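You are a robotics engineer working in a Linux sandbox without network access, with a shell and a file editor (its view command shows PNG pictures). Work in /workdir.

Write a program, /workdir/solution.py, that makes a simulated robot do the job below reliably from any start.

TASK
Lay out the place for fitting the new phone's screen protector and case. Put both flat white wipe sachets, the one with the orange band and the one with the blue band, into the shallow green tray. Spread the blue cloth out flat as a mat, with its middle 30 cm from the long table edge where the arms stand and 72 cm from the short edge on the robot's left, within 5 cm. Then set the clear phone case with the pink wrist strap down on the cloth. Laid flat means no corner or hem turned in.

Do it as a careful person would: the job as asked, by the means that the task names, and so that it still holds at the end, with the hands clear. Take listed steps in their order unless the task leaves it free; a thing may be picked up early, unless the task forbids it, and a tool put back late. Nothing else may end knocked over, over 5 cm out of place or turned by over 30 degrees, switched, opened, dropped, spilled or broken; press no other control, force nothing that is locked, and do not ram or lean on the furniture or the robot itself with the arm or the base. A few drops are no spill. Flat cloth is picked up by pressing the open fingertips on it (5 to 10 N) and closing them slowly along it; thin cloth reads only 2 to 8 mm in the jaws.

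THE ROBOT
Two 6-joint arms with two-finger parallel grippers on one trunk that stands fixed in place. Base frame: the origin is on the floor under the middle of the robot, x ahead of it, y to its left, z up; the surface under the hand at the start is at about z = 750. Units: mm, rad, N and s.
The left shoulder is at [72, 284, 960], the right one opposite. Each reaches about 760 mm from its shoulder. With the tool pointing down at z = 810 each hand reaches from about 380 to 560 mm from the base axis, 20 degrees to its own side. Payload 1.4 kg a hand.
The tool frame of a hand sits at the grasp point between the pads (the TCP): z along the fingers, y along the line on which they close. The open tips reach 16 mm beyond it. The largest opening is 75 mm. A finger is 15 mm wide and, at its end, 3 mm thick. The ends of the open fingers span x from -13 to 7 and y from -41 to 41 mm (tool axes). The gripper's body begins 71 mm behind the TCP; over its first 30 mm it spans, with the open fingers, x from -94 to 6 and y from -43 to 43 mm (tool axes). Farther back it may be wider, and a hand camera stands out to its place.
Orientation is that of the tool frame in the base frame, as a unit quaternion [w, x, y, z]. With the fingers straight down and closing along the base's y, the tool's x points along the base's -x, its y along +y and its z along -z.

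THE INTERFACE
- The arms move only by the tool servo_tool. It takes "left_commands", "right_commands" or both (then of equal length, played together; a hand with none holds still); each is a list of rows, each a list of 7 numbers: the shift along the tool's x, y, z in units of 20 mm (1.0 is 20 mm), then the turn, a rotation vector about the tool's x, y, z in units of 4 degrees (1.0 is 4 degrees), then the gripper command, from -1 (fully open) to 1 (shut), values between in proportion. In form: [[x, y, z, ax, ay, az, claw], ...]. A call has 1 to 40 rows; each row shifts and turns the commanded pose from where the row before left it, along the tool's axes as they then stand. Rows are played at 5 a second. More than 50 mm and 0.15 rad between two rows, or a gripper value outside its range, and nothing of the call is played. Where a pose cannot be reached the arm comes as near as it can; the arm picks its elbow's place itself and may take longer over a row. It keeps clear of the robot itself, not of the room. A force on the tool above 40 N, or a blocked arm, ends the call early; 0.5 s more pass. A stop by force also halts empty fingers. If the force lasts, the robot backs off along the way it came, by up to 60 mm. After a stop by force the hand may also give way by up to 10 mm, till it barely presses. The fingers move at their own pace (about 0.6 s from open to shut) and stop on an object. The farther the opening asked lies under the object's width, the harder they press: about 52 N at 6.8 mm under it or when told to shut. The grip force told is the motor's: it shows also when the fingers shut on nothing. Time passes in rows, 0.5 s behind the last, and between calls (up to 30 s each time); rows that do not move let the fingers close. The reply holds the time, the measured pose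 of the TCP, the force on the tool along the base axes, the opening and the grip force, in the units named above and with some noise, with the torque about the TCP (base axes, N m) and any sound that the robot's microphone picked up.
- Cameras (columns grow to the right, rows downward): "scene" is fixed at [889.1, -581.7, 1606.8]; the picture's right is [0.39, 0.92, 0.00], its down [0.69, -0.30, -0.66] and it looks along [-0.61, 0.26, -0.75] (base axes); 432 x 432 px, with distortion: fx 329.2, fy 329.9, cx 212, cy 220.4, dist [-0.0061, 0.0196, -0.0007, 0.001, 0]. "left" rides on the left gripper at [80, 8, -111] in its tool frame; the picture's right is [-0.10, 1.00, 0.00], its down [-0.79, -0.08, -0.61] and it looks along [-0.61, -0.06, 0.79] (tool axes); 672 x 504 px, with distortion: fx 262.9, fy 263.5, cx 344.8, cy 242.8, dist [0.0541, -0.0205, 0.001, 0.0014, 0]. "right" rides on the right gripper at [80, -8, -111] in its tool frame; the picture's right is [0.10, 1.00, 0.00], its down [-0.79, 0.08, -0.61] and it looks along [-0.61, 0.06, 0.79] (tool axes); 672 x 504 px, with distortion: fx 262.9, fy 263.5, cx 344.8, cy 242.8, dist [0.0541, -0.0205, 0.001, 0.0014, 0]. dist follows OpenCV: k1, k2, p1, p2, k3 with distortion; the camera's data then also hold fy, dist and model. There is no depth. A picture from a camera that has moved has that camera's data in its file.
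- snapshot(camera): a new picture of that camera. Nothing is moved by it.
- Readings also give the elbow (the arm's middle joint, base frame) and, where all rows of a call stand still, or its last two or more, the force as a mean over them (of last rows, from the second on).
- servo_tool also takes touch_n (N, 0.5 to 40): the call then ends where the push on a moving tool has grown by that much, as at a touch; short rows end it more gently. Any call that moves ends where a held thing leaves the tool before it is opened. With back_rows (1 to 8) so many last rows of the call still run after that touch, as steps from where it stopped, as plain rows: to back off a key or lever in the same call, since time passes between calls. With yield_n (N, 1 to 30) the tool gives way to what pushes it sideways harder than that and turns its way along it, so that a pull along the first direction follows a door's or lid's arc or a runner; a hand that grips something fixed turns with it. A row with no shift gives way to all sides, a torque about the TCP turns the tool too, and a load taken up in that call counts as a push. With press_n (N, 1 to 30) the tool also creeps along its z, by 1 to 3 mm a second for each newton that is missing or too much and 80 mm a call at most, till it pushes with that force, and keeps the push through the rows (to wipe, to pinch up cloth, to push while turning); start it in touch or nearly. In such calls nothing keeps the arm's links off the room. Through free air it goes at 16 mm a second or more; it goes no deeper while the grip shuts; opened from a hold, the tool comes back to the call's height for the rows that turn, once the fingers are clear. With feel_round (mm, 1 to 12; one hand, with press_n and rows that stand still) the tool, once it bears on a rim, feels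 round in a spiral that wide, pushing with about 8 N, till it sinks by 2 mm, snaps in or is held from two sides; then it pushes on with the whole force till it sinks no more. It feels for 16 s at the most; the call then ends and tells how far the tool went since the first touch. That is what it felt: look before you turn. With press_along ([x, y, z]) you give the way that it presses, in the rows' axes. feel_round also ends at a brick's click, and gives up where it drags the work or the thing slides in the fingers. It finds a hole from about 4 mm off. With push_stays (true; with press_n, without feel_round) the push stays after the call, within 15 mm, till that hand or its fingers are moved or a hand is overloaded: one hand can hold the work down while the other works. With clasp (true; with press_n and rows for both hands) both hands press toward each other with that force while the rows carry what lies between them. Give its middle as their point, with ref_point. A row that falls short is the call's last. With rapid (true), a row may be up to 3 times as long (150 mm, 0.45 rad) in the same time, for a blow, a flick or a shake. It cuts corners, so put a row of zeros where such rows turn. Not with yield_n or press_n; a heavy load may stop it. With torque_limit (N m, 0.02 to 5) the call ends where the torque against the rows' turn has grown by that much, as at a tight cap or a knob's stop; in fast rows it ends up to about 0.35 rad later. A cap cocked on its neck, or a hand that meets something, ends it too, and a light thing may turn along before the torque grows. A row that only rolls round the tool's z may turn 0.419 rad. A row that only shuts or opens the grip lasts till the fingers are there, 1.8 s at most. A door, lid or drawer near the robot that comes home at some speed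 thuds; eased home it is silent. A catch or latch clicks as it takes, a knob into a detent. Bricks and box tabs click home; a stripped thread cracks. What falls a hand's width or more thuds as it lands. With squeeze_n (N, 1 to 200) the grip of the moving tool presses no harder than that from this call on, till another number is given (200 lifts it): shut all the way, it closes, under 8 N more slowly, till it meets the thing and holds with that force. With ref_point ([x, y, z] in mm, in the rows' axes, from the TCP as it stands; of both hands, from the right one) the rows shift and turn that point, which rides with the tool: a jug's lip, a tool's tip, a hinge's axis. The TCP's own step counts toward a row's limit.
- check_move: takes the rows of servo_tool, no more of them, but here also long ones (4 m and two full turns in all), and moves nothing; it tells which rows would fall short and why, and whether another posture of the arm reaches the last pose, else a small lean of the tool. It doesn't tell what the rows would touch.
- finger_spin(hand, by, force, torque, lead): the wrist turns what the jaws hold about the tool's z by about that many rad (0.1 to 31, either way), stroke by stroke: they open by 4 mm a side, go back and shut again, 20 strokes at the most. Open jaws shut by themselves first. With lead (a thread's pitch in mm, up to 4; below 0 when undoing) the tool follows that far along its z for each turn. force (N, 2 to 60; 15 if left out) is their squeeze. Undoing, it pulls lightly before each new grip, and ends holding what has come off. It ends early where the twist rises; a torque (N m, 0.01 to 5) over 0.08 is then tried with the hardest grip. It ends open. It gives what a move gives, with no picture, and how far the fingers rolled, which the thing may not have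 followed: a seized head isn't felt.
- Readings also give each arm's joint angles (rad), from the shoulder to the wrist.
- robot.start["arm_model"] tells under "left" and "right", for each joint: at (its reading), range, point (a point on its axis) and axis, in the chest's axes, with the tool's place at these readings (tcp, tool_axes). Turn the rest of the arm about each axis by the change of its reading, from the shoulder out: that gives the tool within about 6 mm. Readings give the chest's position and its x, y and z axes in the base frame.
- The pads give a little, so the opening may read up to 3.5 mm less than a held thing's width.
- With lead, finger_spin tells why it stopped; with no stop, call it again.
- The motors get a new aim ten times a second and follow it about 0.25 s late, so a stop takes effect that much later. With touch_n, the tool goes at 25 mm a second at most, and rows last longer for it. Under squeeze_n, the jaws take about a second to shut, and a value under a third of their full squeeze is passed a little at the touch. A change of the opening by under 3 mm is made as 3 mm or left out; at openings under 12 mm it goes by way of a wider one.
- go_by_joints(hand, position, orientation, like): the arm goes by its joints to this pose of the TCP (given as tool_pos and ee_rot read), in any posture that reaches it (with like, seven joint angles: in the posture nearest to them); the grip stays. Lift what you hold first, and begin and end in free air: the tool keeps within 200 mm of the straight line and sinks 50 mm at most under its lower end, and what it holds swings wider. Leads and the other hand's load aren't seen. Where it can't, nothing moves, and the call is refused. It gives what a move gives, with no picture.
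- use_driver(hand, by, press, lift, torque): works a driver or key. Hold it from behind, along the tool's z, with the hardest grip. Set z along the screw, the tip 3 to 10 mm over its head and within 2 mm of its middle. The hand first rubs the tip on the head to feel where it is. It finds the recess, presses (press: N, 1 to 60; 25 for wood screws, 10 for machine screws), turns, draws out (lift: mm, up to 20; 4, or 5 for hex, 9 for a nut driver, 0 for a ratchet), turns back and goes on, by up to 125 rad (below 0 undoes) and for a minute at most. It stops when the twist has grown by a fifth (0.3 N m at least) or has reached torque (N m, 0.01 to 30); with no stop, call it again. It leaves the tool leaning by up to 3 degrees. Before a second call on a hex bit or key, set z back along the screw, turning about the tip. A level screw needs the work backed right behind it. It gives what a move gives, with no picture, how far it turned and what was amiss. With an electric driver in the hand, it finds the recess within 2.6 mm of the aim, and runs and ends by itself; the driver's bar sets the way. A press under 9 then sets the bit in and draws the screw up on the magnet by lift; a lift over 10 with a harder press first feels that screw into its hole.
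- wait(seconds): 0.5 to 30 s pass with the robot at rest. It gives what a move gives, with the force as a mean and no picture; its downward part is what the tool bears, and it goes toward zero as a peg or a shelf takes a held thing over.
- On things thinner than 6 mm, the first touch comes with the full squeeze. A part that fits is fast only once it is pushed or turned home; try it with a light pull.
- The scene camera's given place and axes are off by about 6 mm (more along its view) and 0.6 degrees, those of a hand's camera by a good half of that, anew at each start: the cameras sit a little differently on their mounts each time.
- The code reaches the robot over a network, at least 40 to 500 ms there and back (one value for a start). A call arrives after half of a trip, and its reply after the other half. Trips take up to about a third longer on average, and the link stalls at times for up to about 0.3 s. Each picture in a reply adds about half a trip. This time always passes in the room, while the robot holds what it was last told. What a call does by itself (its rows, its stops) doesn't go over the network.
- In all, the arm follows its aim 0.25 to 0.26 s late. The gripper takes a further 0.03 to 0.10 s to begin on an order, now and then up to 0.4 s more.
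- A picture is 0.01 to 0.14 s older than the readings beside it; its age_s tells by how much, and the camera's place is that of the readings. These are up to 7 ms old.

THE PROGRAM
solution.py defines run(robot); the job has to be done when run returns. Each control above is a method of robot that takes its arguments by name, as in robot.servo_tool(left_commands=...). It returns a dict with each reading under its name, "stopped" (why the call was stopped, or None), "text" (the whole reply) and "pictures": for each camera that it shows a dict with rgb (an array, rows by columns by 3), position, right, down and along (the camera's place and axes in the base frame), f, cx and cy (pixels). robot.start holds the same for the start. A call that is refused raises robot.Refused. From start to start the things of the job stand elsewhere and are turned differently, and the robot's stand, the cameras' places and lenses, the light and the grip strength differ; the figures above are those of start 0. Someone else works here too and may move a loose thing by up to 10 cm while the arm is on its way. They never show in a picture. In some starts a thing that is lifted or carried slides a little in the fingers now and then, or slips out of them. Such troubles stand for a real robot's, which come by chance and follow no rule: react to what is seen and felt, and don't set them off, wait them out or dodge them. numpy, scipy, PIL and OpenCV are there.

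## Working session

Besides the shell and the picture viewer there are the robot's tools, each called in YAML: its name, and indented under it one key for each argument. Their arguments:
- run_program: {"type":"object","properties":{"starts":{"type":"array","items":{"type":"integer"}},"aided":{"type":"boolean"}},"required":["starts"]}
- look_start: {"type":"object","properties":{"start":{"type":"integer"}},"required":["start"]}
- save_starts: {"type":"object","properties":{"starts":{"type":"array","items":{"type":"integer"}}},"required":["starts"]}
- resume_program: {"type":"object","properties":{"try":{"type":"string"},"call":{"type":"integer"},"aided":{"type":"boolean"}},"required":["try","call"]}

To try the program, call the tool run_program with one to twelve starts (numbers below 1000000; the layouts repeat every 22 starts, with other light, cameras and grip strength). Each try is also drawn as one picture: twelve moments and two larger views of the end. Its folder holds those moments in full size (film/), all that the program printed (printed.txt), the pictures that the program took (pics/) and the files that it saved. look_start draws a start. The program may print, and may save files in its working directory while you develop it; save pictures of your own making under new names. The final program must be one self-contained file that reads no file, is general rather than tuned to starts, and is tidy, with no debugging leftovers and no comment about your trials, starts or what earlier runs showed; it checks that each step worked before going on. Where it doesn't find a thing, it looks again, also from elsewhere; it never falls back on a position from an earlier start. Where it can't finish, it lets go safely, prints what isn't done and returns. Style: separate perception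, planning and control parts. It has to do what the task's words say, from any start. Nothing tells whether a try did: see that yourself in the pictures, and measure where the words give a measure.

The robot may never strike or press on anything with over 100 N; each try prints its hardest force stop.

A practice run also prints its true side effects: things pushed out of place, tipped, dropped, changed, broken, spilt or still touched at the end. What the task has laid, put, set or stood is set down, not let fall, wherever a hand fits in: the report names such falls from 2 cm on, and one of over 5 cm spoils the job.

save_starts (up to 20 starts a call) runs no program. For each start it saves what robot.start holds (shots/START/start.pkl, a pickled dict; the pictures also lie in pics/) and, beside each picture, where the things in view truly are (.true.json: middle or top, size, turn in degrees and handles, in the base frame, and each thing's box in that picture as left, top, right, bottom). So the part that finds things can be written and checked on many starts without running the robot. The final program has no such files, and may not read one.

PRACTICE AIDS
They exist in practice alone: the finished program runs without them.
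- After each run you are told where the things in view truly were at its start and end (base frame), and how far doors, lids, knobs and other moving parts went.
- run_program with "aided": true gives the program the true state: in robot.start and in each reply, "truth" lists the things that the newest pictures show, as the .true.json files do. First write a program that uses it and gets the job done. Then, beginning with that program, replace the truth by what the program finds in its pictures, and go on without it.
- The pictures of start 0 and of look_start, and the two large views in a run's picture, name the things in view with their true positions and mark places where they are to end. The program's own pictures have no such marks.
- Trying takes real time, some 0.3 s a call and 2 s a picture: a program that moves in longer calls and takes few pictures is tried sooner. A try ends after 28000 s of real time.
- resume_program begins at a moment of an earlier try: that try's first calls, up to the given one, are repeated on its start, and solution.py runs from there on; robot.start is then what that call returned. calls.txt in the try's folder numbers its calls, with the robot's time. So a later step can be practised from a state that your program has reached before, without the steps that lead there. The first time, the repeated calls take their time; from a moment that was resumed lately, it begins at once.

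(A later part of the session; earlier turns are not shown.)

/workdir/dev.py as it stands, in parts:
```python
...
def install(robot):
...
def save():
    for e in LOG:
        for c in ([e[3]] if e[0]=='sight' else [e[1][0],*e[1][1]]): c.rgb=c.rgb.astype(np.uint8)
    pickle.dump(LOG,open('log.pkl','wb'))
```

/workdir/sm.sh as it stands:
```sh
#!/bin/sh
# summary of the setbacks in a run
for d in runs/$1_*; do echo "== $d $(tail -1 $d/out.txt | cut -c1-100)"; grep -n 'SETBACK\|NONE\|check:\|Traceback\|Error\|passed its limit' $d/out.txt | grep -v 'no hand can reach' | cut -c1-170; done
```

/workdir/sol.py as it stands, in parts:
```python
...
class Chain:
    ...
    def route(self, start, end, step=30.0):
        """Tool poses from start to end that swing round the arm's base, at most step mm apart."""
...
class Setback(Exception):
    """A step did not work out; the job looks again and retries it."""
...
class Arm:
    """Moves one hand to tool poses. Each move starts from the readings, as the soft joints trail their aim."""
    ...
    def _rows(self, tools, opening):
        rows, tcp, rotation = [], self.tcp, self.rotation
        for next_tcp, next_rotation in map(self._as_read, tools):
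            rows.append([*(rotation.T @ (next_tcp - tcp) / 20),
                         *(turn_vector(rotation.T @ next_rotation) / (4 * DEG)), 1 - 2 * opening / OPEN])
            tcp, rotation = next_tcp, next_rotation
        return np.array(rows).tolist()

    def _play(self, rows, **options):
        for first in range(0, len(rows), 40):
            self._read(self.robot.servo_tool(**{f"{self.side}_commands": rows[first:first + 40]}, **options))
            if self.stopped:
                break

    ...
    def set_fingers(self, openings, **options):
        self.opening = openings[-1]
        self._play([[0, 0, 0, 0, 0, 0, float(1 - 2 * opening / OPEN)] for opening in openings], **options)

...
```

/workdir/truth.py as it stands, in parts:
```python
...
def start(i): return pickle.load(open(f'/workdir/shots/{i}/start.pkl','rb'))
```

resume_program:
  try: "032_start1115"
  call: 121

```text
start 1115: the program ran to its end; ended at 188 s after 1 calls; force stops 0; side effects: none; picture: runs/034_start1115/film.png
truly, at the start (base frame, mm): dry wipe sachet middle [294.0, 303.0, 751.0], turned 13.0 degrees; fitting tray middle [349.0, 418.0, 756.0], turned 86.0 degrees; wet wipe sachet middle [233.0, 28.0, 751.0], turned -60.0 degrees; microfibre cloth middle [354.0, -52.0, 751.0], its own corners [[272.0, 18.0, 751.0], [284.0, -129.0, 751.0], [431.0, -121.0, 751.0], [419.0, 26.0, 751.0]], 100% lying open; clear middle patch top [500.0, -220.0, 750.0], turned -90.0 degrees; clear phone case middle [572.0, 384.0, 758.0], turned -133.0 degrees; screen protector middle [536.0, 404.0, 751.0], turned -170.0 degrees; backing film middle [540.0, 405.0, 751.0], turned -170.0 degrees; paper sleeve middle [534.0, 419.0, 752.0]; wrist strap middle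 [643.0, 253.0, 754.0]
truly, at the end (base frame, mm): fitting tray middle [354.0, 417.0, 756.0], turned 86.0 degrees; microfibre cloth middle [494.0, -213.0, 751.0], its own corners [[410.0, -145.0, 751.0], [427.0, -292.0, 751.0], [574.0, -278.0, 751.0], [556.0, -132.0, 751.0]], 100% lying open; clear middle patch top [500.0, -220.0, 750.0], turned -90.0 degrees; clear phone case middle [572.0, 384.0, 758.0], turned -133.0 degrees; strap ring middle [640.0, 325.0, 756.0], turned to 0.1 degrees (shut -55.0, open 105.0); strap collar middle [647.0, 308.0, 756.0], turned to -0.8 degrees (shut -95.0, open 95.0); wrist strap middle [643.0, 253.0, 754.0]; backing film middle [540.0, 405.0, 751.0], turned -170.0 degrees; screen protector middle [536.0, 404.0, 751.0], turned -170.0 degrees; paper sleeve middle [534.0, 419.0, 752.0]; silicone phone case middle [800.0, 375.0, 755.0], turned -9.0 degrees; blue phone middle [800.0, 375.0, 755.0], turned -9.0 degrees; new phone middle [682.0, 76.0, 755.0], turned -90.0 degrees; trapezium card middle [336.0, -441.0, 750.0], turned -86.0 degrees; star card middle [359.0, -463.0, 751.0], turned -90.0 degrees; circle card middle [400.0, -453.0, 750.0], turned -90.0 degrees
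truly, parts that move: strap collar turns from -95 (shut) to 95 (open) degrees: -0.8 at the start, -0.8 to -0.8 on the way, -0.8 at the end; strap ring turns from -55 (shut) to 105 (open) degrees: 0.1 at the start, 0.1 to 0.1 on the way, 0.1 at the end
{'left_tool_pos': [581.2, 321.2, 769.2], 'left_ee_rot': [0.151, 0.379, 0.913, 0.024], 'left_ft_force': [0.0, -0.8, 3.4], 'left_mean force': [-1.16, -0.55, 4.12], 'left_wrist_torque': [-0.02, 0.12, -0.06], 'left_width': 26.0, 'left_grasp_force': 0.3, 'left_elbow': [304.0, 300.9, 1098.9]} None
```

resume_program:
  try: "032_start1115"
  call: 124

```text
start 1115: the program ran to its end; ended at 194 s after 1 calls; force stops 0; side effects: clear case is still touched; picture: runs/035_start1115/film.png
truly, at the start (base frame, mm): dry wipe sachet middle [294.0, 303.0, 751.0], turned 13.0 degrees; fitting tray middle [349.0, 418.0, 756.0], turned 86.0 degrees; wet wipe sachet middle [233.0, 28.0, 751.0], turned -60.0 degrees; microfibre cloth middle [354.0, -52.0, 751.0], its own corners [[272.0, 18.0, 751.0], [284.0, -129.0, 751.0], [431.0, -121.0, 751.0], [419.0, 26.0, 751.0]], 100% lying open; clear middle patch top [500.0, -220.0, 750.0], turned -90.0 degrees; clear phone case middle [572.0, 384.0, 758.0], turned -133.0 degrees; screen protector middle [536.0, 404.0, 751.0], turned -170.0 degrees; backing film middle [540.0, 405.0, 751.0], turned -170.0 degrees; paper sleeve middle [534.0, 419.0, 752.0]; wrist strap middle [643.0, 253.0, 754.0]
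truly, at the end (base frame, mm): fitting tray middle [354.0, 417.0, 756.0], turned 86.0 degrees; microfibre cloth middle [494.0, -213.0, 751.0], its own corners [[410.0, -145.0, 751.0], [427.0, -292.0, 751.0], [574.0, -278.0, 751.0], [556.0, -132.0, 751.0]], 100% lying open; clear middle patch top [500.0, -220.0, 750.0], turned -90.0 degrees; clear phone case middle [572.0, 382.0, 762.0], turned -134.0 degrees; strap ring middle [638.0, 322.0, 763.0], turned to 2.5 degrees (shut -55.0, open 105.0); strap collar middle [646.0, 305.0, 761.0], turned to 4.7 degrees (shut -95.0, open 95.0); wrist strap middle [642.0, 252.0, 754.0]; backing film middle [540.0, 405.0, 751.0], turned -170.0 degrees; screen protector middle [536.0, 404.0, 751.0], turned -170.0 degrees; paper sleeve middle [534.0, 419.0, 752.0]; silicone phone case middle [800.0, 375.0, 755.0], turned -9.0 degrees; blue phone middle [800.0, 375.0, 755.0], turned -9.0 degrees; new phone middle [682.0, 76.0, 755.0], turned -90.0 degrees; trapezium card middle [336.0, -441.0, 750.0], turned -86.0 degrees; star card middle [359.0, -463.0, 751.0], turned -90.0 degrees; circle card middle [400.0, -453.0, 750.0], turned -90.0 degrees
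truly, parts that move: strap ring turns from -55 (shut) to 105 (open) degrees: 0.1 at the start, 0.1 to 2.5 on the way, 2.5 at the end; strap collar turns from -95 (shut) to 95 (open) degrees: -0.8 at the start, -0.8 to 4.7 on the way, 4.7 at the end
{'left_tool_pos': [581.1, 319.3, 767.0], 'left_ee_rot': [0.151, 0.376, 0.914, 0.02], 'left_ft_force': [-5.6, -1.0, 4.1], 'left_mean force': [-5.4, -0.77, 5.01], 'left_wrist_torque': [-0.06, 0.01, -0.07], 'left_width': 1.8, 'left_grasp_force': 27.1, 'left_elbow': [305.0, 300.9, 1097.9]} None
```

```bash
cd /workdir && cp sol.py solution.py; ls -d runs/03[4-9]*; ls runs/034*/pics runs/035*/pics
```

```text
runs/034_start1115
runs/035_start1115
runs/034_start1115/pics:
150_left.json
150_left.png

runs/035_start1115/pics:
154_left.json
154_left.png
```

```bash
cd /workdir && cat > solution.py <<'E'
def run(robot):
    s=robot.start
    print({k:s[k] for k in s if k.startswith('left_') and 'joint' not in k}, s.get('stopped'))
    robot.snapshot(camera='left')
E
```

```text
(no output)
```

resume_program:
  try: "032_start1115"
  call: 126

```text
start 1115: the program ran to its end; ended at 198 s after 1 calls; force stops 0; side effects: clear case is still touched; picture: runs/036_start1115/film.png
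truly, at the start (base frame, mm): dry wipe sachet middle [294.0, 303.0, 751.0], turned 13.0 degrees; fitting tray middle [349.0, 418.0, 756.0], turned 86.0 degrees; wet wipe sachet middle [233.0, 28.0, 751.0], turned -60.0 degrees; microfibre cloth middle [354.0, -52.0, 751.0], its own corners [[272.0, 18.0, 751.0], [284.0, -129.0, 751.0], [431.0, -121.0, 751.0], [419.0, 26.0, 751.0]], 100% lying open; clear middle patch top [500.0, -220.0, 750.0], turned -90.0 degrees; clear phone case middle [572.0, 384.0, 758.0], turned -133.0 degrees; screen protector middle [536.0, 404.0, 751.0], turned -170.0 degrees; backing film middle [540.0, 405.0, 751.0], turned -170.0 degrees; paper sleeve middle [534.0, 419.0, 752.0]; wrist strap middle [643.0, 253.0, 754.0]
truly, at the end (base frame, mm): fitting tray middle [354.0, 417.0, 756.0], turned 86.0 degrees; microfibre cloth middle [494.0, -213.0, 751.0], its own corners [[410.0, -145.0, 751.0], [427.0, -292.0, 751.0], [574.0, -278.0, 751.0], [556.0, -132.0, 751.0]], 100% lying open; clear middle patch top [500.0, -220.0, 750.0], turned -90.0 degrees; clear phone case middle [563.0, 383.0, 795.0], turned -134.0 degrees; strap ring middle [629.0, 323.0, 793.0], turned to 3.0 degrees (shut -55.0, open 105.0); strap collar middle [636.0, 309.0, 783.0], turned to 36.2 degrees (shut -95.0, open 95.0); wrist strap middle [637.0, 260.0, 758.0]; backing film middle [540.0, 405.0, 752.0], turned -170.0 degrees; screen protector middle [536.0, 404.0, 752.0], turned -170.0 degrees; paper sleeve middle [534.0, 419.0, 753.0]; silicone phone case middle [800.0, 375.0, 755.0], turned -9.0 degrees; blue phone middle [800.0, 375.0, 755.0], turned -9.0 degrees; new phone middle [682.0, 76.0, 755.0], turned -90.0 degrees; trapezium card middle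 [336.0, -441.0, 750.0], turned -86.0 degrees; star card middle [359.0, -463.0, 751.0], turned -90.0 degrees; circle card middle [400.0, -453.0, 750.0], turned -90.0 degrees
truly, parts that move: strap ring turns from -55 (shut) to 105 (open) degrees: 0.1 at the start, 0.1 to 8.5 on the way, 3 at the end; strap collar turns from -95 (shut) to 95 (open) degrees: -0.8 at the start, -0.8 to 36.2 on the way, 36.2 at the end
{'left_tool_pos': [573.0, 319.6, 801.4], 'left_ee_rot': [0.133, 0.376, 0.917, 0.013], 'left_ft_force': [1.1, -0.6, -3.5], 'left_wrist_torque': [-0.04, -0.08, -0.02], 'left_width': 1.8, 'left_grasp_force': 26.5, 'left_elbow': [298.0, 300.9, 1109.1]} None
```

```bash
cd /workdir && cp sol.py solution.py; python - <<'E'
from PIL import Image
import glob
fs=[glob.glob('runs/03%d_start1115/pics/*left.png'%n)[0] for n in (4,5,6)]
m=Image.new('RGB',(1350,400))
for i,f in enumerate(fs): m.paste(Image.open(f).crop((230,100,455,300)).resize((450,400),Image.LANCZOS),(450*i,0))
m.save('m.png')
E
```

```text
(no output)
```

View /workdir/m.png

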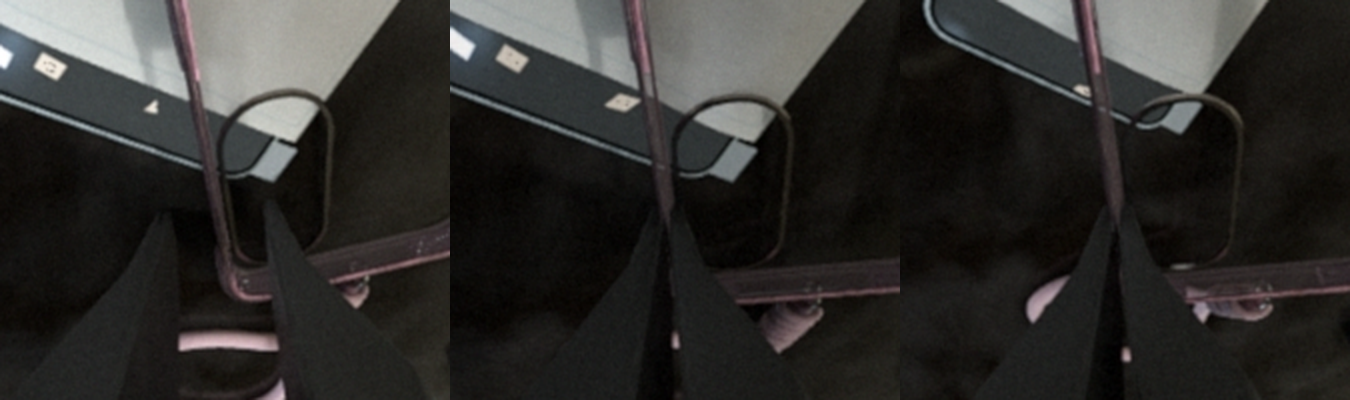

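```bash
cd /workdir && cat > solution.py <<'E'
def run(robot):
    s=robot.start
    print({k:s[k] for k in s if k.startswith('left_') and 'joint' not in k}, s.get('stopped'), s['text'][-300:])
    r=robot.wait(seconds=0.5); print(r['left_width'], r['stopped'])
E
```

```text
(no output)
```

resume_program:
  try: "032_start1115"
  call: 127

```text
start 1115: the program ran to its end; ended at 200 s after 1 calls; force stops 0; side effects: clear case is still touched; picture: runs/037_start1115/film.png
truly, at the start (base frame, mm): dry wipe sachet middle [294.0, 303.0, 751.0], turned 13.0 degrees; fitting tray middle [349.0, 418.0, 756.0], turned 86.0 degrees; wet wipe sachet middle [233.0, 28.0, 751.0], turned -60.0 degrees; microfibre cloth middle [354.0, -52.0, 751.0], its own corners [[272.0, 18.0, 751.0], [284.0, -129.0, 751.0], [431.0, -121.0, 751.0], [419.0, 26.0, 751.0]], 100% lying open; clear middle patch top [500.0, -220.0, 750.0], turned -90.0 degrees; clear phone case middle [572.0, 384.0, 758.0], turned -133.0 degrees; screen protector middle [536.0, 404.0, 751.0], turned -170.0 degrees; backing film middle [540.0, 405.0, 751.0], turned -170.0 degrees; paper sleeve middle [534.0, 419.0, 752.0]; wrist strap middle [643.0, 253.0, 754.0]
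truly, at the end (base frame, mm): fitting tray middle [354.0, 417.0, 756.0], turned 86.0 degrees; microfibre cloth middle [494.0, -213.0, 751.0], its own corners [[410.0, -145.0, 751.0], [427.0, -292.0, 751.0], [574.0, -278.0, 751.0], [556.0, -132.0, 751.0]], 100% lying open; clear middle patch top [500.0, -220.0, 750.0], turned -90.0 degrees; clear phone case middle [569.0, 385.0, 805.0], turned -134.0 degrees; strap ring middle [635.0, 325.0, 804.0], turned to -2.6 degrees (shut -55.0, open 105.0); strap collar middle [641.0, 312.0, 793.0], turned to 45.1 degrees (shut -95.0, open 95.0); wrist strap middle [638.0, 268.0, 761.0]; backing film middle [540.0, 405.0, 752.0], turned -170.0 degrees; screen protector middle [536.0, 404.0, 752.0], turned -170.0 degrees; paper sleeve middle [534.0, 419.0, 753.0]; silicone phone case middle [800.0, 375.0, 755.0], turned -9.0 degrees; blue phone middle [800.0, 375.0, 755.0], turned -9.0 degrees; new phone middle [682.0, 76.0, 755.0], turned -90.0 degrees; trapezium card middle [336.0, -441.0, 750.0], turned -86.0 degrees; star card middle [359.0, -463.0, 751.0], turned -90.0 degrees; circle card middle [400.0, -453.0, 750.0], turned -90.0 degrees
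truly, parts that move: strap ring turns from -55 (shut) to 105 (open) degrees: 3 at the start, -2.6 to 3 on the way, -2.6 at the end; strap collar turns from -95 (shut) to 95 (open) degrees: 36.2 at the start, 36.2 to 45.1 on the way, 45.1 at the end
{'left_tool_pos': [578.8, 321.5, 810.1], 'left_ee_rot': [0.148, 0.375, 0.915, 0.024], 'left_ft_force': [8.6, -0.4, -1.6], 'left_wrist_torque': [-0.04, 0.01, -0.02], 'left_width': 1.8, 'left_grasp_force': 26.5, 'left_elbow': [295.0, 300.9, 1114.1]} None th: 40.0
right_grasp_force: 0.2
right_joint angles: [-0.171, -0.316, 0.0, 1.78, 1.374, 1.557, -0.021]
right_elbow: [-1.0, -288.9, 1211.2]
left joints allow a turn about the tool's z of: [1.222, -2.967]
chest position: [-0.1, 0.1, 960.2]
chest axes: [[1.0, 0.0, 0.0], [0.0, 1.0, 0.0], [0.0, 0.0, 1.0]]
1.8 None
```

```bash
cd /workdir && cp sol.py solution.py
```

```text
(no output)
```

```bash
cd /workdir && cat > solution.py <<'E'
def run(robot):
    s=robot.start
    print({k:s[k] for k in s if k.startswith('left_') and 'joint' not in k}, s.get('stopped'))
    robot.snapshot(camera='scene')
E
cat runs/032_start1115/printed.txt; head -3 runs/032_start1115/calls.txt
```

```text
Setback: the case was not gripped
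The job is done.
1 2.2 s servo_tool
2 5.1 s servo_tool
3 5.3 s snapshot
```

resume_program:
  try: "032_start1115"
  call: 134

```text
start 1115: the program ran to its end; ended at 211 s after 1 calls; force stops 0; side effects: none; picture: runs/038_start1115/film.png
truly, at the start (base frame, mm): dry wipe sachet middle [294.0, 303.0, 751.0], turned 13.0 degrees; fitting tray middle [349.0, 418.0, 756.0], turned 86.0 degrees; wet wipe sachet middle [233.0, 28.0, 751.0], turned -60.0 degrees; microfibre cloth middle [354.0, -52.0, 751.0], its own corners [[272.0, 18.0, 751.0], [284.0, -129.0, 751.0], [431.0, -121.0, 751.0], [419.0, 26.0, 751.0]], 100% lying open; clear middle patch top [500.0, -220.0, 750.0], turned -90.0 degrees; clear phone case middle [572.0, 384.0, 758.0], turned -133.0 degrees; screen protector middle [536.0, 404.0, 751.0], turned -170.0 degrees; backing film middle [540.0, 405.0, 751.0], turned -170.0 degrees; paper sleeve middle [534.0, 419.0, 752.0]; wrist strap middle [643.0, 253.0, 754.0]
truly, at the end (base frame, mm): dry wipe sachet middle [318.0, 416.0, 755.0], turned 87.0 degrees; fitting tray middle [354.0, 417.0, 756.0], turned 86.0 degrees; wet wipe sachet middle [396.0, 413.0, 755.0], turned -3.0 degrees; microfibre cloth middle [494.0, -213.0, 751.0], its own corners [[410.0, -145.0, 751.0], [427.0, -292.0, 751.0], [574.0, -278.0, 751.0], [556.0, -132.0, 751.0]], 100% lying open; clear middle patch top [500.0, -220.0, 750.0], turned -90.0 degrees; clear phone case middle [574.0, 386.0, 758.0], turned -134.0 degrees; trapezium card middle [336.0, -441.0, 750.0], turned -86.0 degrees; star card middle [359.0, -463.0, 751.0], turned -90.0 degrees; circle card middle [400.0, -453.0, 750.0], turned -90.0 degrees; triangle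 card middle [419.0, -431.0, 751.0], turned -54.0 degrees; card holder middle [461.0, -407.0, 752.0], turned -92.0 degrees; square card middle [300.0, -558.0, 750.0], turned -80.0 degrees; clear wrapper middle [433.0, -533.0, 752.0]; screen protector middle [536.0, 404.0, 751.0], turned -170.0 degrees; backing film middle [540.0, 405.0, 751.0], turned -170.0 degrees; paper sleeve middle [534.0, 419.0, 752.0]
truly, parts that move: strap ring turns from -55 (shut) to 105 (open) degrees: 3 at the start, -0.9 to 4.6 on the way, 3.8 at the end; strap collar turns from -95 (shut) to 95 (open) degrees: 36.2 at the start, -1 to 44.7 on the way, -1 at the end
{'left_tool_pos': [258.2, 329.5, 1054.9], 'left_ee_rot': [0.145, -0.071, 0.987, 0.005], 'left_ft_force': [1.5, -2.4, -4.5], 'left_wrist_torque': [0.02, -0.1, 0.03], 'left_width': 12.7, 'left_grasp_force': 0.1, 'left_elbow': [-3.0, 289.9, 1210.1]} None
```

```bash
cd /workdir && cp sol.py solution.py; python - <<'E'
from PIL import Image
import glob
fs=['runs/032_start1115/pics/133_scene.png','runs/032_start1115/pics/163_scene.png',glob.glob('runs/038_start1115/pics/*scene.png')[0]]
m=Image.new('RGB',(1350,400))
for i,f in enumerate(fs): m.paste(Image.open(f).crop((270,230,405,350)).resize((450,400),Image.LANCZOS),(450*i,0))
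m.save('m.png')
E
```

```text
(no output)
```

View /workdir/m.png

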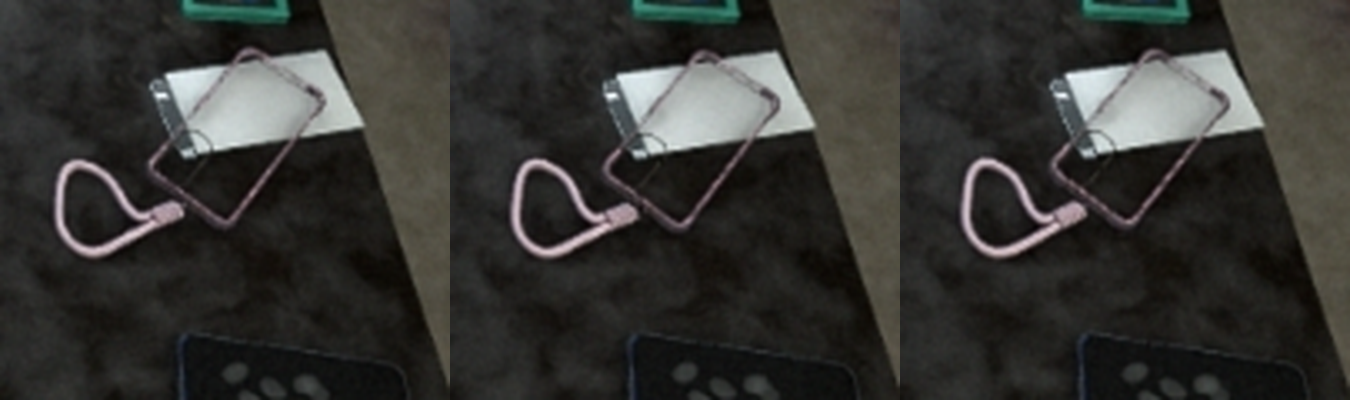

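```bash
cd /workdir && cat > droptest.py <<'E'
import sys; sys.path.insert(0,'/workdir')
from dev import *
import numpy as np
def run(robot):
    rng=np.random.default_rng(int(abs(robot.start['pictures']['scene']['position'][0])*10))
    robot=install(robot)
    move=sol.Arm.move; left=[1]
    def dropping(self,tool,step=30.0,within=8.0):
        if step==22.0 and left[0]:
            left[0]-=1
            R=self.chain.route(self.tool,tool,step); f=rng.uniform(0.1,0.9); n=max(2,int(len(R)*f))
            rows=self._rows(map(self._drawn_in,R[:n+3]),0)
            for r in rows[n-1:]: r[6]=0.6
            self._play(rows); self.set_fingers([0]*4); self.taken_at=None
            print('FORCED DROP',f)
            raise sol.Setback('forced drop')
        return move(self,tool,step,within)
    sol.Arm.move=dropping
    try: sol.run(robot)
    except Exception: traceback.print_exc(file=sys.stdout)
    save()
E
cp droptest.py solution.py
```

```text
(no output)
```

run_program:
  starts: [3,6,10,0,7,9]

```text
start 3: the program ran to its end; ended at 304 s after 201 calls; force stops 0; side effects: none; picture: runs/039_start3/film.png
truly, at the start (base frame, mm): dry wipe sachet middle [253.0, 228.0, 751.0], turned 178.0 degrees; fitting tray middle [327.0, 416.0, 756.0], turned -122.0 degrees; wet wipe sachet middle [376.0, 134.0, 751.0], turned -149.0 degrees; microfibre cloth middle [354.0, -52.0, 751.0], its own corners [[272.0, 18.0, 751.0], [284.0, -129.0, 751.0], [431.0, -121.0, 751.0], [419.0, 26.0, 751.0]], 100% lying open; clear middle patch top [500.0, -220.0, 750.0], turned -90.0 degrees; clear phone case middle [572.0, 384.0, 758.0], turned -133.0 degrees; card holder middle [461.0, -407.0, 752.0], turned -92.0 degrees; trapezium card middle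 [336.0, -441.0, 750.0], turned -86.0 degrees; triangle card middle [419.0, -431.0, 751.0], turned -54.0 degrees; screen protector middle [536.0, 404.0, 751.0], turned -170.0 degrees; backing film middle [540.0, 405.0, 751.0], turned -170.0 degrees; paper sleeve middle [534.0, 419.0, 752.0]; wrist strap middle [643.0, 253.0, 754.0]; circle card middle [400.0, -453.0, 750.0], turned -90.0 degrees; star card middle [359.0, -463.0, 751.0], turned -90.0 degrees; new phone middle [682.0, 76.0, 755.0], turned -90.0 degrees
truly, at the end (base frame, mm): dry wipe sachet middle [296.0, 438.0, 755.0], turned -122.0 degrees; fitting tray middle [322.0, 418.0, 756.0], turned -122.0 degrees; wet wipe sachet middle [357.0, 396.0, 755.0], turned -122.0 degrees; microfibre cloth middle [509.0, -226.0, 750.0], its own corners [[426.0, -157.0, 751.0], [440.0, -304.0, 751.0], [587.0, -294.0, 751.0], [573.0, -147.0, 751.0]], 100% lying open; clear middle patch top [500.0, -220.0, 750.0], turned -90.0 degrees; clear phone case middle [503.0, -228.0, 756.0], turned 77.0 degrees; trapezium card middle [336.0, -441.0, 750.0], turned -86.0 degrees; star card middle [359.0, -463.0, 751.0], turned -90.0 degrees; strap collar middle [396.0, -210.0, 756.0], turned to 0.7 degrees (shut -95.0, open 95.0); wrist strap middle [354.0, -180.0, 754.0]; circle card middle [400.0, -453.0, 750.0], turned -90.0 degrees; triangle card middle [419.0, -431.0, 751.0], turned -54.0 degrees; card holder middle [461.0, -407.0, 752.0], turned -92.0 degrees; square card middle [300.0, -558.0, 750.0], turned -80.0 degrees; clear wrapper middle [433.0, -533.0, 752.0]; screen protector middle [536.0, 404.0, 752.0], turned -171.0 degrees
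truly, parts that move: strap collar turns from -95 (shut) to 95 (open) degrees: -0.8 at the start, -22.4 to 84.4 on the way, 0.7 at the end; strap ring turns from -55 (shut) to 105 (open) degrees: 0.1 at the start, -34.8 to 36.4 on the way, 33.3 at the end; new phone power key slides from 0 (shut) to 1 (open) mm: -0 at the start, -0 to -0 on the way, -0 at the end; new phone volume down key slides from 0 (shut) to 1 (open) mm: -0 at the start, -0 to -0 on the way, -0 at the end; new phone volume up key slides from 0 (shut) to 1 (open) mm: -0 at the start, -0 to -0 on the way, -0 at the end

start 6: the program ran to its end; ended at 276 s after 188 calls; force stops 0; side effects: none; picture: runs/039_start6/film.png
truly, at the start (base frame, mm): dry wipe sachet middle [273.0, 206.0, 751.0], turned -29.0 degrees; fitting tray middle [345.0, 362.0, 756.0], turned -116.0 degrees; wet wipe sachet middle [299.0, 78.0, 751.0], turned -67.0 degrees; microfibre cloth middle [354.0, -52.0, 751.0], its own corners [[272.0, 18.0, 751.0], [284.0, -129.0, 751.0], [431.0, -121.0, 751.0], [419.0, 26.0, 751.0]], 100% lying open; clear middle patch top [500.0, -220.0, 750.0], turned -90.0 degrees; clear phone case middle [572.0, 384.0, 758.0], turned -133.0 degrees; screen protector middle [536.0, 404.0, 751.0], turned -170.0 degrees; backing film middle [540.0, 405.0, 751.0], turned -170.0 degrees; paper sleeve middle [534.0, 419.0, 752.0]; wrist strap middle [643.0, 253.0, 754.0]; trapezium card middle [336.0, -441.0, 750.0], turned -86.0 degrees; strap collar middle [647.0, 308.0, 756.0], turned to -0.8 degrees (shut -95.0, open 95.0); card holder middle [461.0, -407.0, 752.0], turned -92.0 degrees; triangle card middle [419.0, -431.0, 751.0], turned -54.0 degrees;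 circle card middle [400.0, -453.0, 750.0], turned -90.0 degrees; star card middle [359.0, -463.0, 751.0], turned -90.0 degrees
truly, at the end (base frame, mm): dry wipe sachet middle [314.0, 378.0, 755.0], turned 65.0 degrees; fitting tray middle [346.0, 361.0, 756.0], turned -116.0 degrees; wet wipe sachet middle [389.0, 343.0, 755.0], turned 65.0 degrees; microfibre cloth middle [504.0, -236.0, 750.0], its own corners [[422.0, -166.0, 751.0], [435.0, -313.0, 751.0], [582.0, -304.0, 751.0], [569.0, -157.0, 751.0]], 100% lying open; clear middle patch top [500.0, -220.0, 750.0], turned -90.0 degrees; clear phone case middle [511.0, -236.0, 756.0], turned 75.0 degrees; trapezium card middle [336.0, -441.0, 750.0], turned -86.0 degrees; wrist strap middle [357.0, -198.0, 754.0]; star card middle [359.0, -463.0, 751.0], turned -90.0 degrees; strap collar middle [404.0, -219.0, 756.0], turned to 0.8 degrees (shut -95.0, open 95.0); circle card middle [400.0, -453.0, 750.0], turned -90.0 degrees; triangle card middle [419.0, -431.0, 751.0], turned -54.0 degrees; card holder middle [461.0, -407.0, 752.0], turned -92.0 degrees; square card middle [300.0, -558.0, 750.0], turned -80.0 degrees; clear wrapper middle [433.0, -533.0, 752.0]; screen protector middle [536.0, 404.0, 752.0], turned -171.0 degrees
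truly, parts that move: strap collar turns from -95 (shut) to 95 (open) degrees: -0.8 at the start, -10.2 to 84.7 on the way, 0.8 at the end; strap ring turns from -55 (shut) to 105 (open) degrees: 0.1 at the start, -34.9 to 56.5 on the way, 45.9 at the end; new phone power key slides from 0 (shut) to 1 (open) mm: -0 at the start, -0 to -0 on the way, -0 at the end

start 10: the program ran to its end; ended at 266 s after 179 calls; force stops 0; side effects: none; picture: runs/039_start10/film.png
truly, at the start (base frame, mm): dry wipe sachet middle [267.0, 245.0, 751.0], turned -102.0 degrees; fitting tray middle [386.0, 256.0, 756.0], turned 169.0 degrees; wet wipe sachet middle [266.0, 138.0, 751.0], turned 104.0 degrees; microfibre cloth middle [354.0, -102.0, 751.0], its own corners [[272.0, -32.0, 751.0], [284.0, -179.0, 751.0], [431.0, -171.0, 751.0], [419.0, -24.0, 751.0]], 100% lying open; clear middle patch top [500.0, -270.0, 750.0], turned -90.0 degrees; clear phone case middle [572.0, 334.0, 758.0], turned -133.0 degrees; screen protector middle [536.0, 354.0, 751.0], turned -170.0 degrees; backing film middle [540.0, 355.0, 751.0], turned -170.0 degrees; paper sleeve middle [534.0, 369.0, 752.0]; wrist strap middle [643.0, 203.0, 754.0]; strap collar middle [647.0, 258.0, 756.0], turned to -0.8 degrees (shut -95.0, open 95.0); trapezium card middle [336.0, -491.0, 750.0], turned -86.0 degrees; card holder middle [461.0, -457.0, 752.0], turned -92.0 degrees; triangle card middle [419.0, -481.0, 751.0], turned -54.0 degrees; new phone middle [682.0, 26.0, 755.0], turned -90.0 degrees; circle card middle [400.0, -503.0, 750.0], turned -90.0 degrees
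truly, at the end (base frame, mm): dry wipe sachet middle [383.0, 231.0, 755.0], turned -100.0 degrees; fitting tray middle [386.0, 265.0, 756.0], turned 169.0 degrees; wet wipe sachet middle [399.0, 311.0, 755.0], turned 79.0 degrees; microfibre cloth middle [504.0, -264.0, 750.0], its own corners [[423.0, -192.0, 751.0], [433.0, -339.0, 751.0], [580.0, -334.0, 751.0], [570.0, -186.0, 751.0]], 100% lying open; clear middle patch top [500.0, -270.0, 750.0], turned -90.0 degrees; clear phone case middle [505.0, -267.0, 756.0], turned 75.0 degrees; wrist strap middle [356.0, -222.0, 754.0]; strap collar middle [398.0, -248.0, 756.0], turned to 1.1 degrees (shut -95.0, open 95.0); strap ring middle [417.0, -249.0, 757.0], turned to 39.2 degrees (shut -55.0, open 105.0); trapezium card middle [336.0, -491.0, 750.0], turned -86.0 degrees; star card middle [359.0, -513.0, 751.0], turned -90.0 degrees; triangle card middle [419.0, -481.0, 751.0], turned -54.0 degrees; circle card middle [400.0, -503.0, 750.0], turned -90.0 degrees; card holder middle [461.0, -457.0, 752.0], turned -92.0 degrees; paper sleeve middle [534.0, 369.0, 753.0]; screen protector middle [537.0, 355.0, 752.0], turned -170.0 degrees
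truly, parts that move: strap collar turns from -95 (shut) to 95 (open) degrees: -0.8 at the start, -5.6 to 85.7 on the way, 1.1 at the end; strap ring turns from -55 (shut) to 105 (open) degrees: 0.1 at the start, -34.9 to 40 on the way, 39.2 at the end; new phone power key slides from 0 (shut) to 1 (open) mm: -0 at the start, -0 to -0 on the way, -0 at the end

start 0: the program ran to its end; ended at 257 s after 173 calls; force stops 0; side effects: none; picture: runs/039_start0/film.png
truly, at the start (base frame, mm): dry wipe sachet middle [372.0, 95.0, 751.0], turned 150.0 degrees; fitting tray middle [465.0, -35.0, 756.0], turned 143.0 degrees; wet wipe sachet middle [301.0, -40.0, 751.0], turned 33.0 degrees; microfibre cloth middle [178.0, -252.0, 751.0], its own corners [[170.0, -144.0, 751.0], [74.0, -256.0, 751.0], [184.0, -355.0, 751.0], [280.0, -243.0, 751.0]], 100% lying open; clear middle patch top [163.0, -474.0, 750.0], turned -135.0 degrees; clear phone case middle [641.0, -98.0, 758.0], turned -178.0 degrees; new phone middle [501.0, -394.0, 755.0], turned -135.0 degrees; felt squeegee middle [406.0, -597.0, 753.0], turned -123.0 degrees; wrist strap middle [598.0, -240.0, 754.0]; card holder middle [3.0, -579.0, 752.0], turned -137.0 degrees; screen protector middle [629.0, -58.0, 751.0], turned 145.0 degrees; backing film middle [632.0, -60.0, 751.0], turned 145.0 degrees; paper sleeve middle [638.0, -46.0, 752.0]; triangle card middle [-43.0, -566.0, 751.0], turned -99.0 degrees; strap collar middle [640.0, -205.0, 756.0], turned to -0.8 degrees (shut -95.0, open 95.0)
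truly, at the end (base frame, mm): dry wipe sachet middle [449.0, -63.0, 755.0], turned 143.0 degrees; fitting tray middle [467.0, -34.0, 756.0], turned 143.0 degrees; wet wipe sachet middle [489.0, -2.0, 755.0], turned 53.0 degrees; microfibre cloth middle [178.0, -481.0, 751.0], its own corners [[188.0, -373.0, 751.0], [75.0, -469.0, 751.0], [168.0, -583.0, 751.0], [278.0, -486.0, 751.0]], 100% lying open; clear middle patch top [163.0, -474.0, 750.0], turned -135.0 degrees; clear phone case middle [174.0, -486.0, 756.0], turned -48.0 degrees; wrist strap middle [282.0, -375.0, 754.0]; strap collar middle [243.0, -404.0, 756.0], turned to 1.0 degrees (shut -95.0, open 95.0); strap ring middle [237.0, -422.0, 756.0], turned to 53.4 degrees (shut -55.0, open 105.0); new phone middle [501.0, -394.0, 755.0], turned -135.0 degrees; felt squeegee middle [406.0, -597.0, 753.0], turned -123.0 degrees
truly, parts that move: strap collar turns from -95 (shut) to 95 (open) degrees: -0.8 at the start, -2.1 to 85.6 on the way, 1 at the end; strap ring turns from -55 (shut) to 105 (open) degrees: 0.1 at the start, -34.9 to 60.7 on the way, 53.4 at the end; new phone power key slides from 0 (shut) to 1 (open) mm: -0 at the start, -0 to -0 on the way, -0 at the end; new phone volume down key slides from 0 (shut) to 1 (open) mm: -0 at the start, -0 to -0 on the way, -0 at the end; new phone volume up key slides from 0 (shut) to 1 (open) mm: -0 at the start, -0 to -0 on the way, -0 at the end

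start 7: the program ran to its end; ended at 286 s after 172 calls; force stops 0; side effects: none; picture: runs/039_start7/film.png
truly, at the start (base frame, mm): dry wipe sachet middle [479.0, 57.0, 751.0], turned 3.0 degrees; fitting tray middle [486.0, -83.0, 756.0], turned 132.0 degrees; wet wipe sachet middle [358.0, -164.0, 751.0], turned -37.0 degrees; microfibre cloth middle [284.0, -287.0, 751.0], its own corners [[276.0, -179.0, 751.0], [180.0, -291.0, 751.0], [290.0, -390.0, 751.0], [386.0, -278.0, 751.0]], 100% lying open; clear middle patch top [269.0, -509.0, 750.0], turned -135.0 degrees; clear phone case middle [747.0, -133.0, 758.0], turned -178.0 degrees; card holder middle [109.0, -614.0, 752.0], turned -137.0 degrees; triangle card middle [63.0, -601.0, 751.0], turned -99.0 degrees; new phone middle [607.0, -429.0, 755.0], turned -135.0 degrees; felt squeegee middle [512.0, -632.0, 753.0], turned -123.0 degrees
truly, at the end (base frame, mm): dry wipe sachet middle [455.0, -100.0, 755.0], turned -49.0 degrees; fitting tray middle [485.0, -83.0, 756.0], turned 132.0 degrees; wet wipe sachet middle [522.0, -64.0, 755.0], turned 42.0 degrees; microfibre cloth middle [281.0, -498.0, 751.0], its own corners [[274.0, -390.0, 751.0], [177.0, -502.0, 751.0], [286.0, -601.0, 751.0], [382.0, -489.0, 751.0]], 100% lying open; clear middle patch top [269.0, -509.0, 750.0], turned -135.0 degrees; clear phone case middle [280.0, -513.0, 772.0], turned 146.0 degrees; strap ring middle [233.0, -587.0, 790.0], turned to -9.2 degrees (shut -55.0, open 105.0); wrist strap middle [246.0, -560.0, 755.0]; strap collar middle [229.0, -591.0, 776.0], turned to 95.0 degrees (shut -95.0, open 95.0); card holder middle [109.0, -614.0, 752.0], turned -137.0 degrees
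truly, parts that move: strap collar turns from -95 (shut) to 95 (open) degrees: -0.8 at the start, -3.2 to 95 on the way, 95 at the end; strap ring turns from -55 (shut) to 105 (open) degrees: 0.1 at the start, -33.9 to 3.6 on the way, -9.2 at the end; new phone power key slides from 0 (shut) to 1 (open) mm: -0 at the start, -0 to -0 on the way, -0 at the end; new phone volume down key slides from 0 (shut) to 1 (open) mm: -0 at the start, -0 to -0 on the way, -0 at the end

start 9: the program ran to its end; ended at 321 s after 208 calls; force stops 0; side effects: none; picture: runs/039_start9/film.png
truly, at the start (base frame, mm): dry wipe sachet middle [218.0, -38.0, 751.0], turned 118.0 degrees; fitting tray middle [445.0, -37.0, 756.0], turned 130.0 degrees; wet wipe sachet middle [293.0, -126.0, 751.0], turned -41.0 degrees; microfibre cloth middle [142.0, -287.0, 751.0], its own corners [[135.0, -180.0, 751.0], [39.0, -292.0, 751.0], [148.0, -390.0, 751.0], [244.0, -278.0, 751.0]], 100% lying open; clear middle patch top [127.0, -509.0, 750.0], turned -135.0 degrees; clear phone case middle [605.0, -133.0, 758.0], turned -178.0 degrees; new phone middle [465.0, -429.0, 755.0], turned -135.0 degrees; felt squeegee middle [371.0, -633.0, 753.0], turned -123.0 degrees; wrist strap middle [563.0, -276.0, 754.0]; screen protector middle [594.0, -93.0, 751.0], turned 145.0 degrees; backing film middle [597.0, -95.0, 751.0], turned 145.0 degrees; paper sleeve middle [603.0, -81.0, 752.0]; strap collar middle [604.0, -240.0, 756.0], turned to -0.8 degrees (shut -95.0, open 95.0); card holder middle [-32.0, -614.0, 752.0], turned -137.0 degrees
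truly, at the end (base frame, mm): dry wipe sachet middle [419.0, -56.0, 755.0], turned 41.0 degrees; fitting tray middle [444.0, -36.0, 756.0], turned 130.0 degrees; wet wipe sachet middle [471.0, -17.0, 755.0], turned -50.0 degrees; microfibre cloth middle [126.0, -509.0, 751.0], its own corners [[159.0, -407.0, 751.0], [28.0, -475.0, 751.0], [93.0, -607.0, 751.0], [223.0, -539.0, 751.0]], 100% lying open; clear middle patch top [127.0, -509.0, 750.0], turned -135.0 degrees; clear phone case middle [120.0, -508.0, 756.0], turned -57.0 degrees; wrist strap middle [259.0, -443.0, 754.0]; strap collar middle [209.0, -446.0, 756.0], turned to 0.9 degrees (shut -95.0, open 95.0); new phone middle [465.0, -429.0, 755.0], turned -135.0 degrees; felt squeegee middle [371.0, -633.0, 753.0], turned -123.0 degrees
truly, parts that move: strap collar turns from -95 (shut) to 95 (open) degrees: -0.8 at the start, -42.6 to 89.5 on the way, 0.9 at the end; strap ring turns from -55 (shut) to 105 (open) degrees: 0.1 at the start, -30.4 to 30.9 on the way, 22 at the end; new phone power key slides from 0 (shut) to 1 (open) mm: -0 at the start, -0 to -0 on the way, -0 at the end; new phone volume down key slides from 0 (shut) to 1 (open) mm: -0 at the start, -0 to -0 on the way, -0 at the end; new phone volume up key slides from 0 (shut) to 1 (open) mm: -0 at the start, -0 to -0 on the way, -0 at the end
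```

```bash
cd /workdir && cp sol.py solution.py; sh sm.sh 039 | cut -c1-200; grep -h FORCED runs/039*/out.txt
```

```text
== runs/039_start0 The job is done.
113:!!! SETBACK 133 forced drop
== runs/039_start10 The job is done.
113:!!! SETBACK 136 forced drop
== runs/039_start3 The job is done.
14:!!! SETBACK 14 the tray is not where it was expected
127:!!! SETBACK 146 forced drop
133:153  see case NONE guess (421 25 -180)
134:!!! SETBACK 153 the case is not where it was expected
== runs/039_start6 The job is done.
119:!!! SETBACK 143 forced drop
== runs/039_start7 The job is done.
111:!!! SETBACK 127 forced drop
== runs/039_start9 The job is done.
23:  check: right hand would fall short: row 2, 3, 4 (row 2: the arm would meet the robot's body; short by 18.0 mm and 0.0 rad; another posture of the arm reaches
136:!!! SETBACK 163 forced drop
FORCED DROP 0.41725833319965744
FORCED DROP 0.7253797256503897
FORCED DROP 0.7865196545742852
FORCED DROP 0.8613958397286372
FORCED DROP 0.650529492519412
FORCED DROP 0.8280493291409452
```

```bash
cd /workdir && sed -n 100,160p runs/039_start7/out.txt | cut -c1-190; python - <<'E'
from PIL import Image
import glob
fs=sorted(glob.glob('runs/039_start7/pics/*.png'))[-9:]
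print(fs)
m=Image.new('RGB',(1344,1008))
for i,f in enumerate(fs): 
    im=Image.open(f); m.paste(im.resize((448,336)) if im.size[0]>500 else im.crop((60,100,284,268)).resize((448,336),Image.LANCZOS),(448*(i%3),336*(i//3)))
m.save('m.png')
E
```

```text
118 r  4r (710 -183 h12 y90 p15.1 s-34.5) w25.2 F[-7  0  5] press_n=2.5 
119 r  3r (713 -183 h9 y89 p15.5 s-35.4) w12.9 F[1 0 3]  
120 r  4r (715 -183 h9 y89 p15.5 s-35.9) w12.9 F[-1  1  3] press_n=2.5 
121 r  5r (715 -184 h7 y89 p15.5 s-36.0) w1.4 F[-10  -2   4] squeeze_n=25.0 
122 r  6r (706 -186 h9 y89 p14.8 s-33.6) w1.4 F[-4  0 -2]  
123 r  6r (702 -187 h32 y89 p14.5 s-32.1) w1.4 F[-1  1 -2]  
124 r  2r (702 -187 h40 y89 p14.5 s-32.1) w1.4 F[ 3  2 -2]  
125 r  7r (659 -194 h125 y90 p14.9 s-34.8) w1.4 F[ 2  0 -1]  
126 r 27r (393 -356 h120 y-30 p16.7 s-8.6) w15.3 F[5 0 0]  
127 r  4r (393 -356 h120 y-30 p16.7 s-8.4) w0.0 F[ 2 -1  0]  
FORCED DROP 0.650529492519412
!!! SETBACK 127 forced drop
Setback: forced drop
128 r  8r (267 -334 h289 y-9 p16.8 s0.1) w0.0 F[0 1 0]  
130 r  9r (465 -384 h175 y-12 p7.9 s-0.0) w0.0 F[-9  3 -2]  
132  see case (464 -418 -98) e[ 1.   3.3 -1.8] 0.67/1.00 guess (466 -413 -100)
    find case (464 -418 -98)
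133 r  8r (273 -334 h292 y-9 p17.1 s-0.1) w0.0 F[ 1 -2  1]  
    chose right (526 -387 h0 y-8 p15.0 s-0.0) (476 -377 h120 y-8 p15.0 s-0.0) (349 -385 h120 y45 p15.0 s-0.0) (289 -445 h0 y45 p15.0 s-0.0)
136 r 11r (495 -378 h73 y-8 p14.9 s-0.1) w25.8 F[-7  1 -1]  
138  see case (473 -416 -98) e[0.1 2.9 2.2] 0.61/0.68 guess (464 -418 -98)
140 r  3r (536 -384 h31 y-8 p14.9 s-0.1) w25.8 F[-9  2  1]  
142  see case (473 -413 -98) e[0.1 3.1 1.5] 0.49/0.57 guess (473 -416 -98)
144 r  5r (541 -384 h15 y-8 p15.5 s-0.3) w25.8 F[1 1 7]  
145 r  4r (542 -384 h15 y-8 p15.5 s-0.3) w25.8 F[0 0 7] press_n=2.5 
146 r  3r (546 -384 h15 y-8 p16.5 s-0.2) w13.9 F[1 0 6]  
147 r  4r (546 -384 h15 y-8 p16.5 s-0.2) w13.9 F[ 1 -1  6] press_n=2.5 
148 r  5r (547 -384 h15 y-8 p16.9 s-0.0) w3.7 F[-2  0  5] squeeze_n=25.0 
149 r  5r (538 -383 h18 y-8 p14.7 s-0.0) w3.7 F[ 1  0 -1]  
150 r  4r (535 -382 h32 y-8 p13.6 s0.1) w3.7 F[ 1  0 -2]  
151 r  2r (533 -382 h40 y-8 p13.5 s0.1) w3.7 F[ 0  0 -2]  
152 r  7r (483 -377 h125 y-9 p16.1 s-0.2) w3.7 F[ 6  0 -1]  
153 r 12r (347 -385 h120 y45 p15.2 s0.0) w3.7 F[1 0 0]  
154 r 10r (291 -446 h44 y45 p14.8 s-0.5) w3.7 F[1 0 2]  
156  see cloth (277 -509 45) e[1.6 2.2 1.6] 0.00/0.00 guess (276 -514 50)
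157 r  1r (291 -444 h40 y45 p14.9 s-0.9) w3.7 F[ 1 -1  2]  
158 r  6r (294 -444 h11 y45 p14.8 s-1.3) w3.7 F[-1  0 12]  
159 r  4r (294 -444 h11 y45 p14.8 s-1.3) w3.7 F[ 1 -1  6] press_n=2.5 
160 r  4r (294 -445 h12 y45 p14.7 s-1.5) w16.7 F[-2  0  2]  
161 r  5r (283 -436 h42 y45 p14.4 s1.9) w16.7 F[ 0  0 -3]  
162 r  2r (282 -436 h56 y44 p14.3 s1.9) w16.7 F[-1  2 -2]  
163 r 15r (280 -507 h172 y-43 p1.1 s0.7) w0.0 F[-4  3 -1]  
165  see case (273 -534 -32) e[ 3.2  1.6 -4.9] 0.76/1.00 guess (277 -509 -45)
165  see cloth (275 -515 50) e[ 2.5  1.9 -1.8] 0.00/0.00 guess (277 -509 45)
166 r 19r (451 -98 h171 y27 p16.3 s0.6) w0.0 F[-3 -2  0]  
168  see tray (490 -73 131) e[-0.9  2.1 -3.1] 0.93/1.00 guess (490 -74 130)
168  see orange band (462 -86 -50) e[-0.1  1.7 -3.4] 1.00/1.00 guess (462 -85 -50)
168  see e blue band (528 -51 41) e[ 0.   2.1 -6. ] 1.00/1.00 guess (528 -52 41)
169 r 19r (281 -516 h167 y-44 p0.2 s-0.2) w0.0 F[ 2 -2  0]  
171  see case (274 -532 -33) e[ 3.6  1.4 -5.9] 0.75/1.00 guess (273 -534 -32)
171  see cloth (276 -514 50) e[ 3.3  1.5 -4.4] 0.00/0.00 guess (275 -515 50)
172 r  9r (265 -330 h288 y-9 p16.9 s0.2) w0.0 F[ 1 -1  1]  
The job is done.
['runs/039_start7/pics/155_scene.png', 'runs/039_start7/pics/158_right.png', 'runs/039_start7/pics/161_scene.png', 'runs/039_start7/pics/165_right.png', 'runs/039_start7/pics/169_right.png', 'runs/039_start7/pics/185_right.png', 'runs/039_start7/pics/195_right.png', 'runs/039_start7/pics/198_right.png', 'runs/039_start7/pics/202_right.png']
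```

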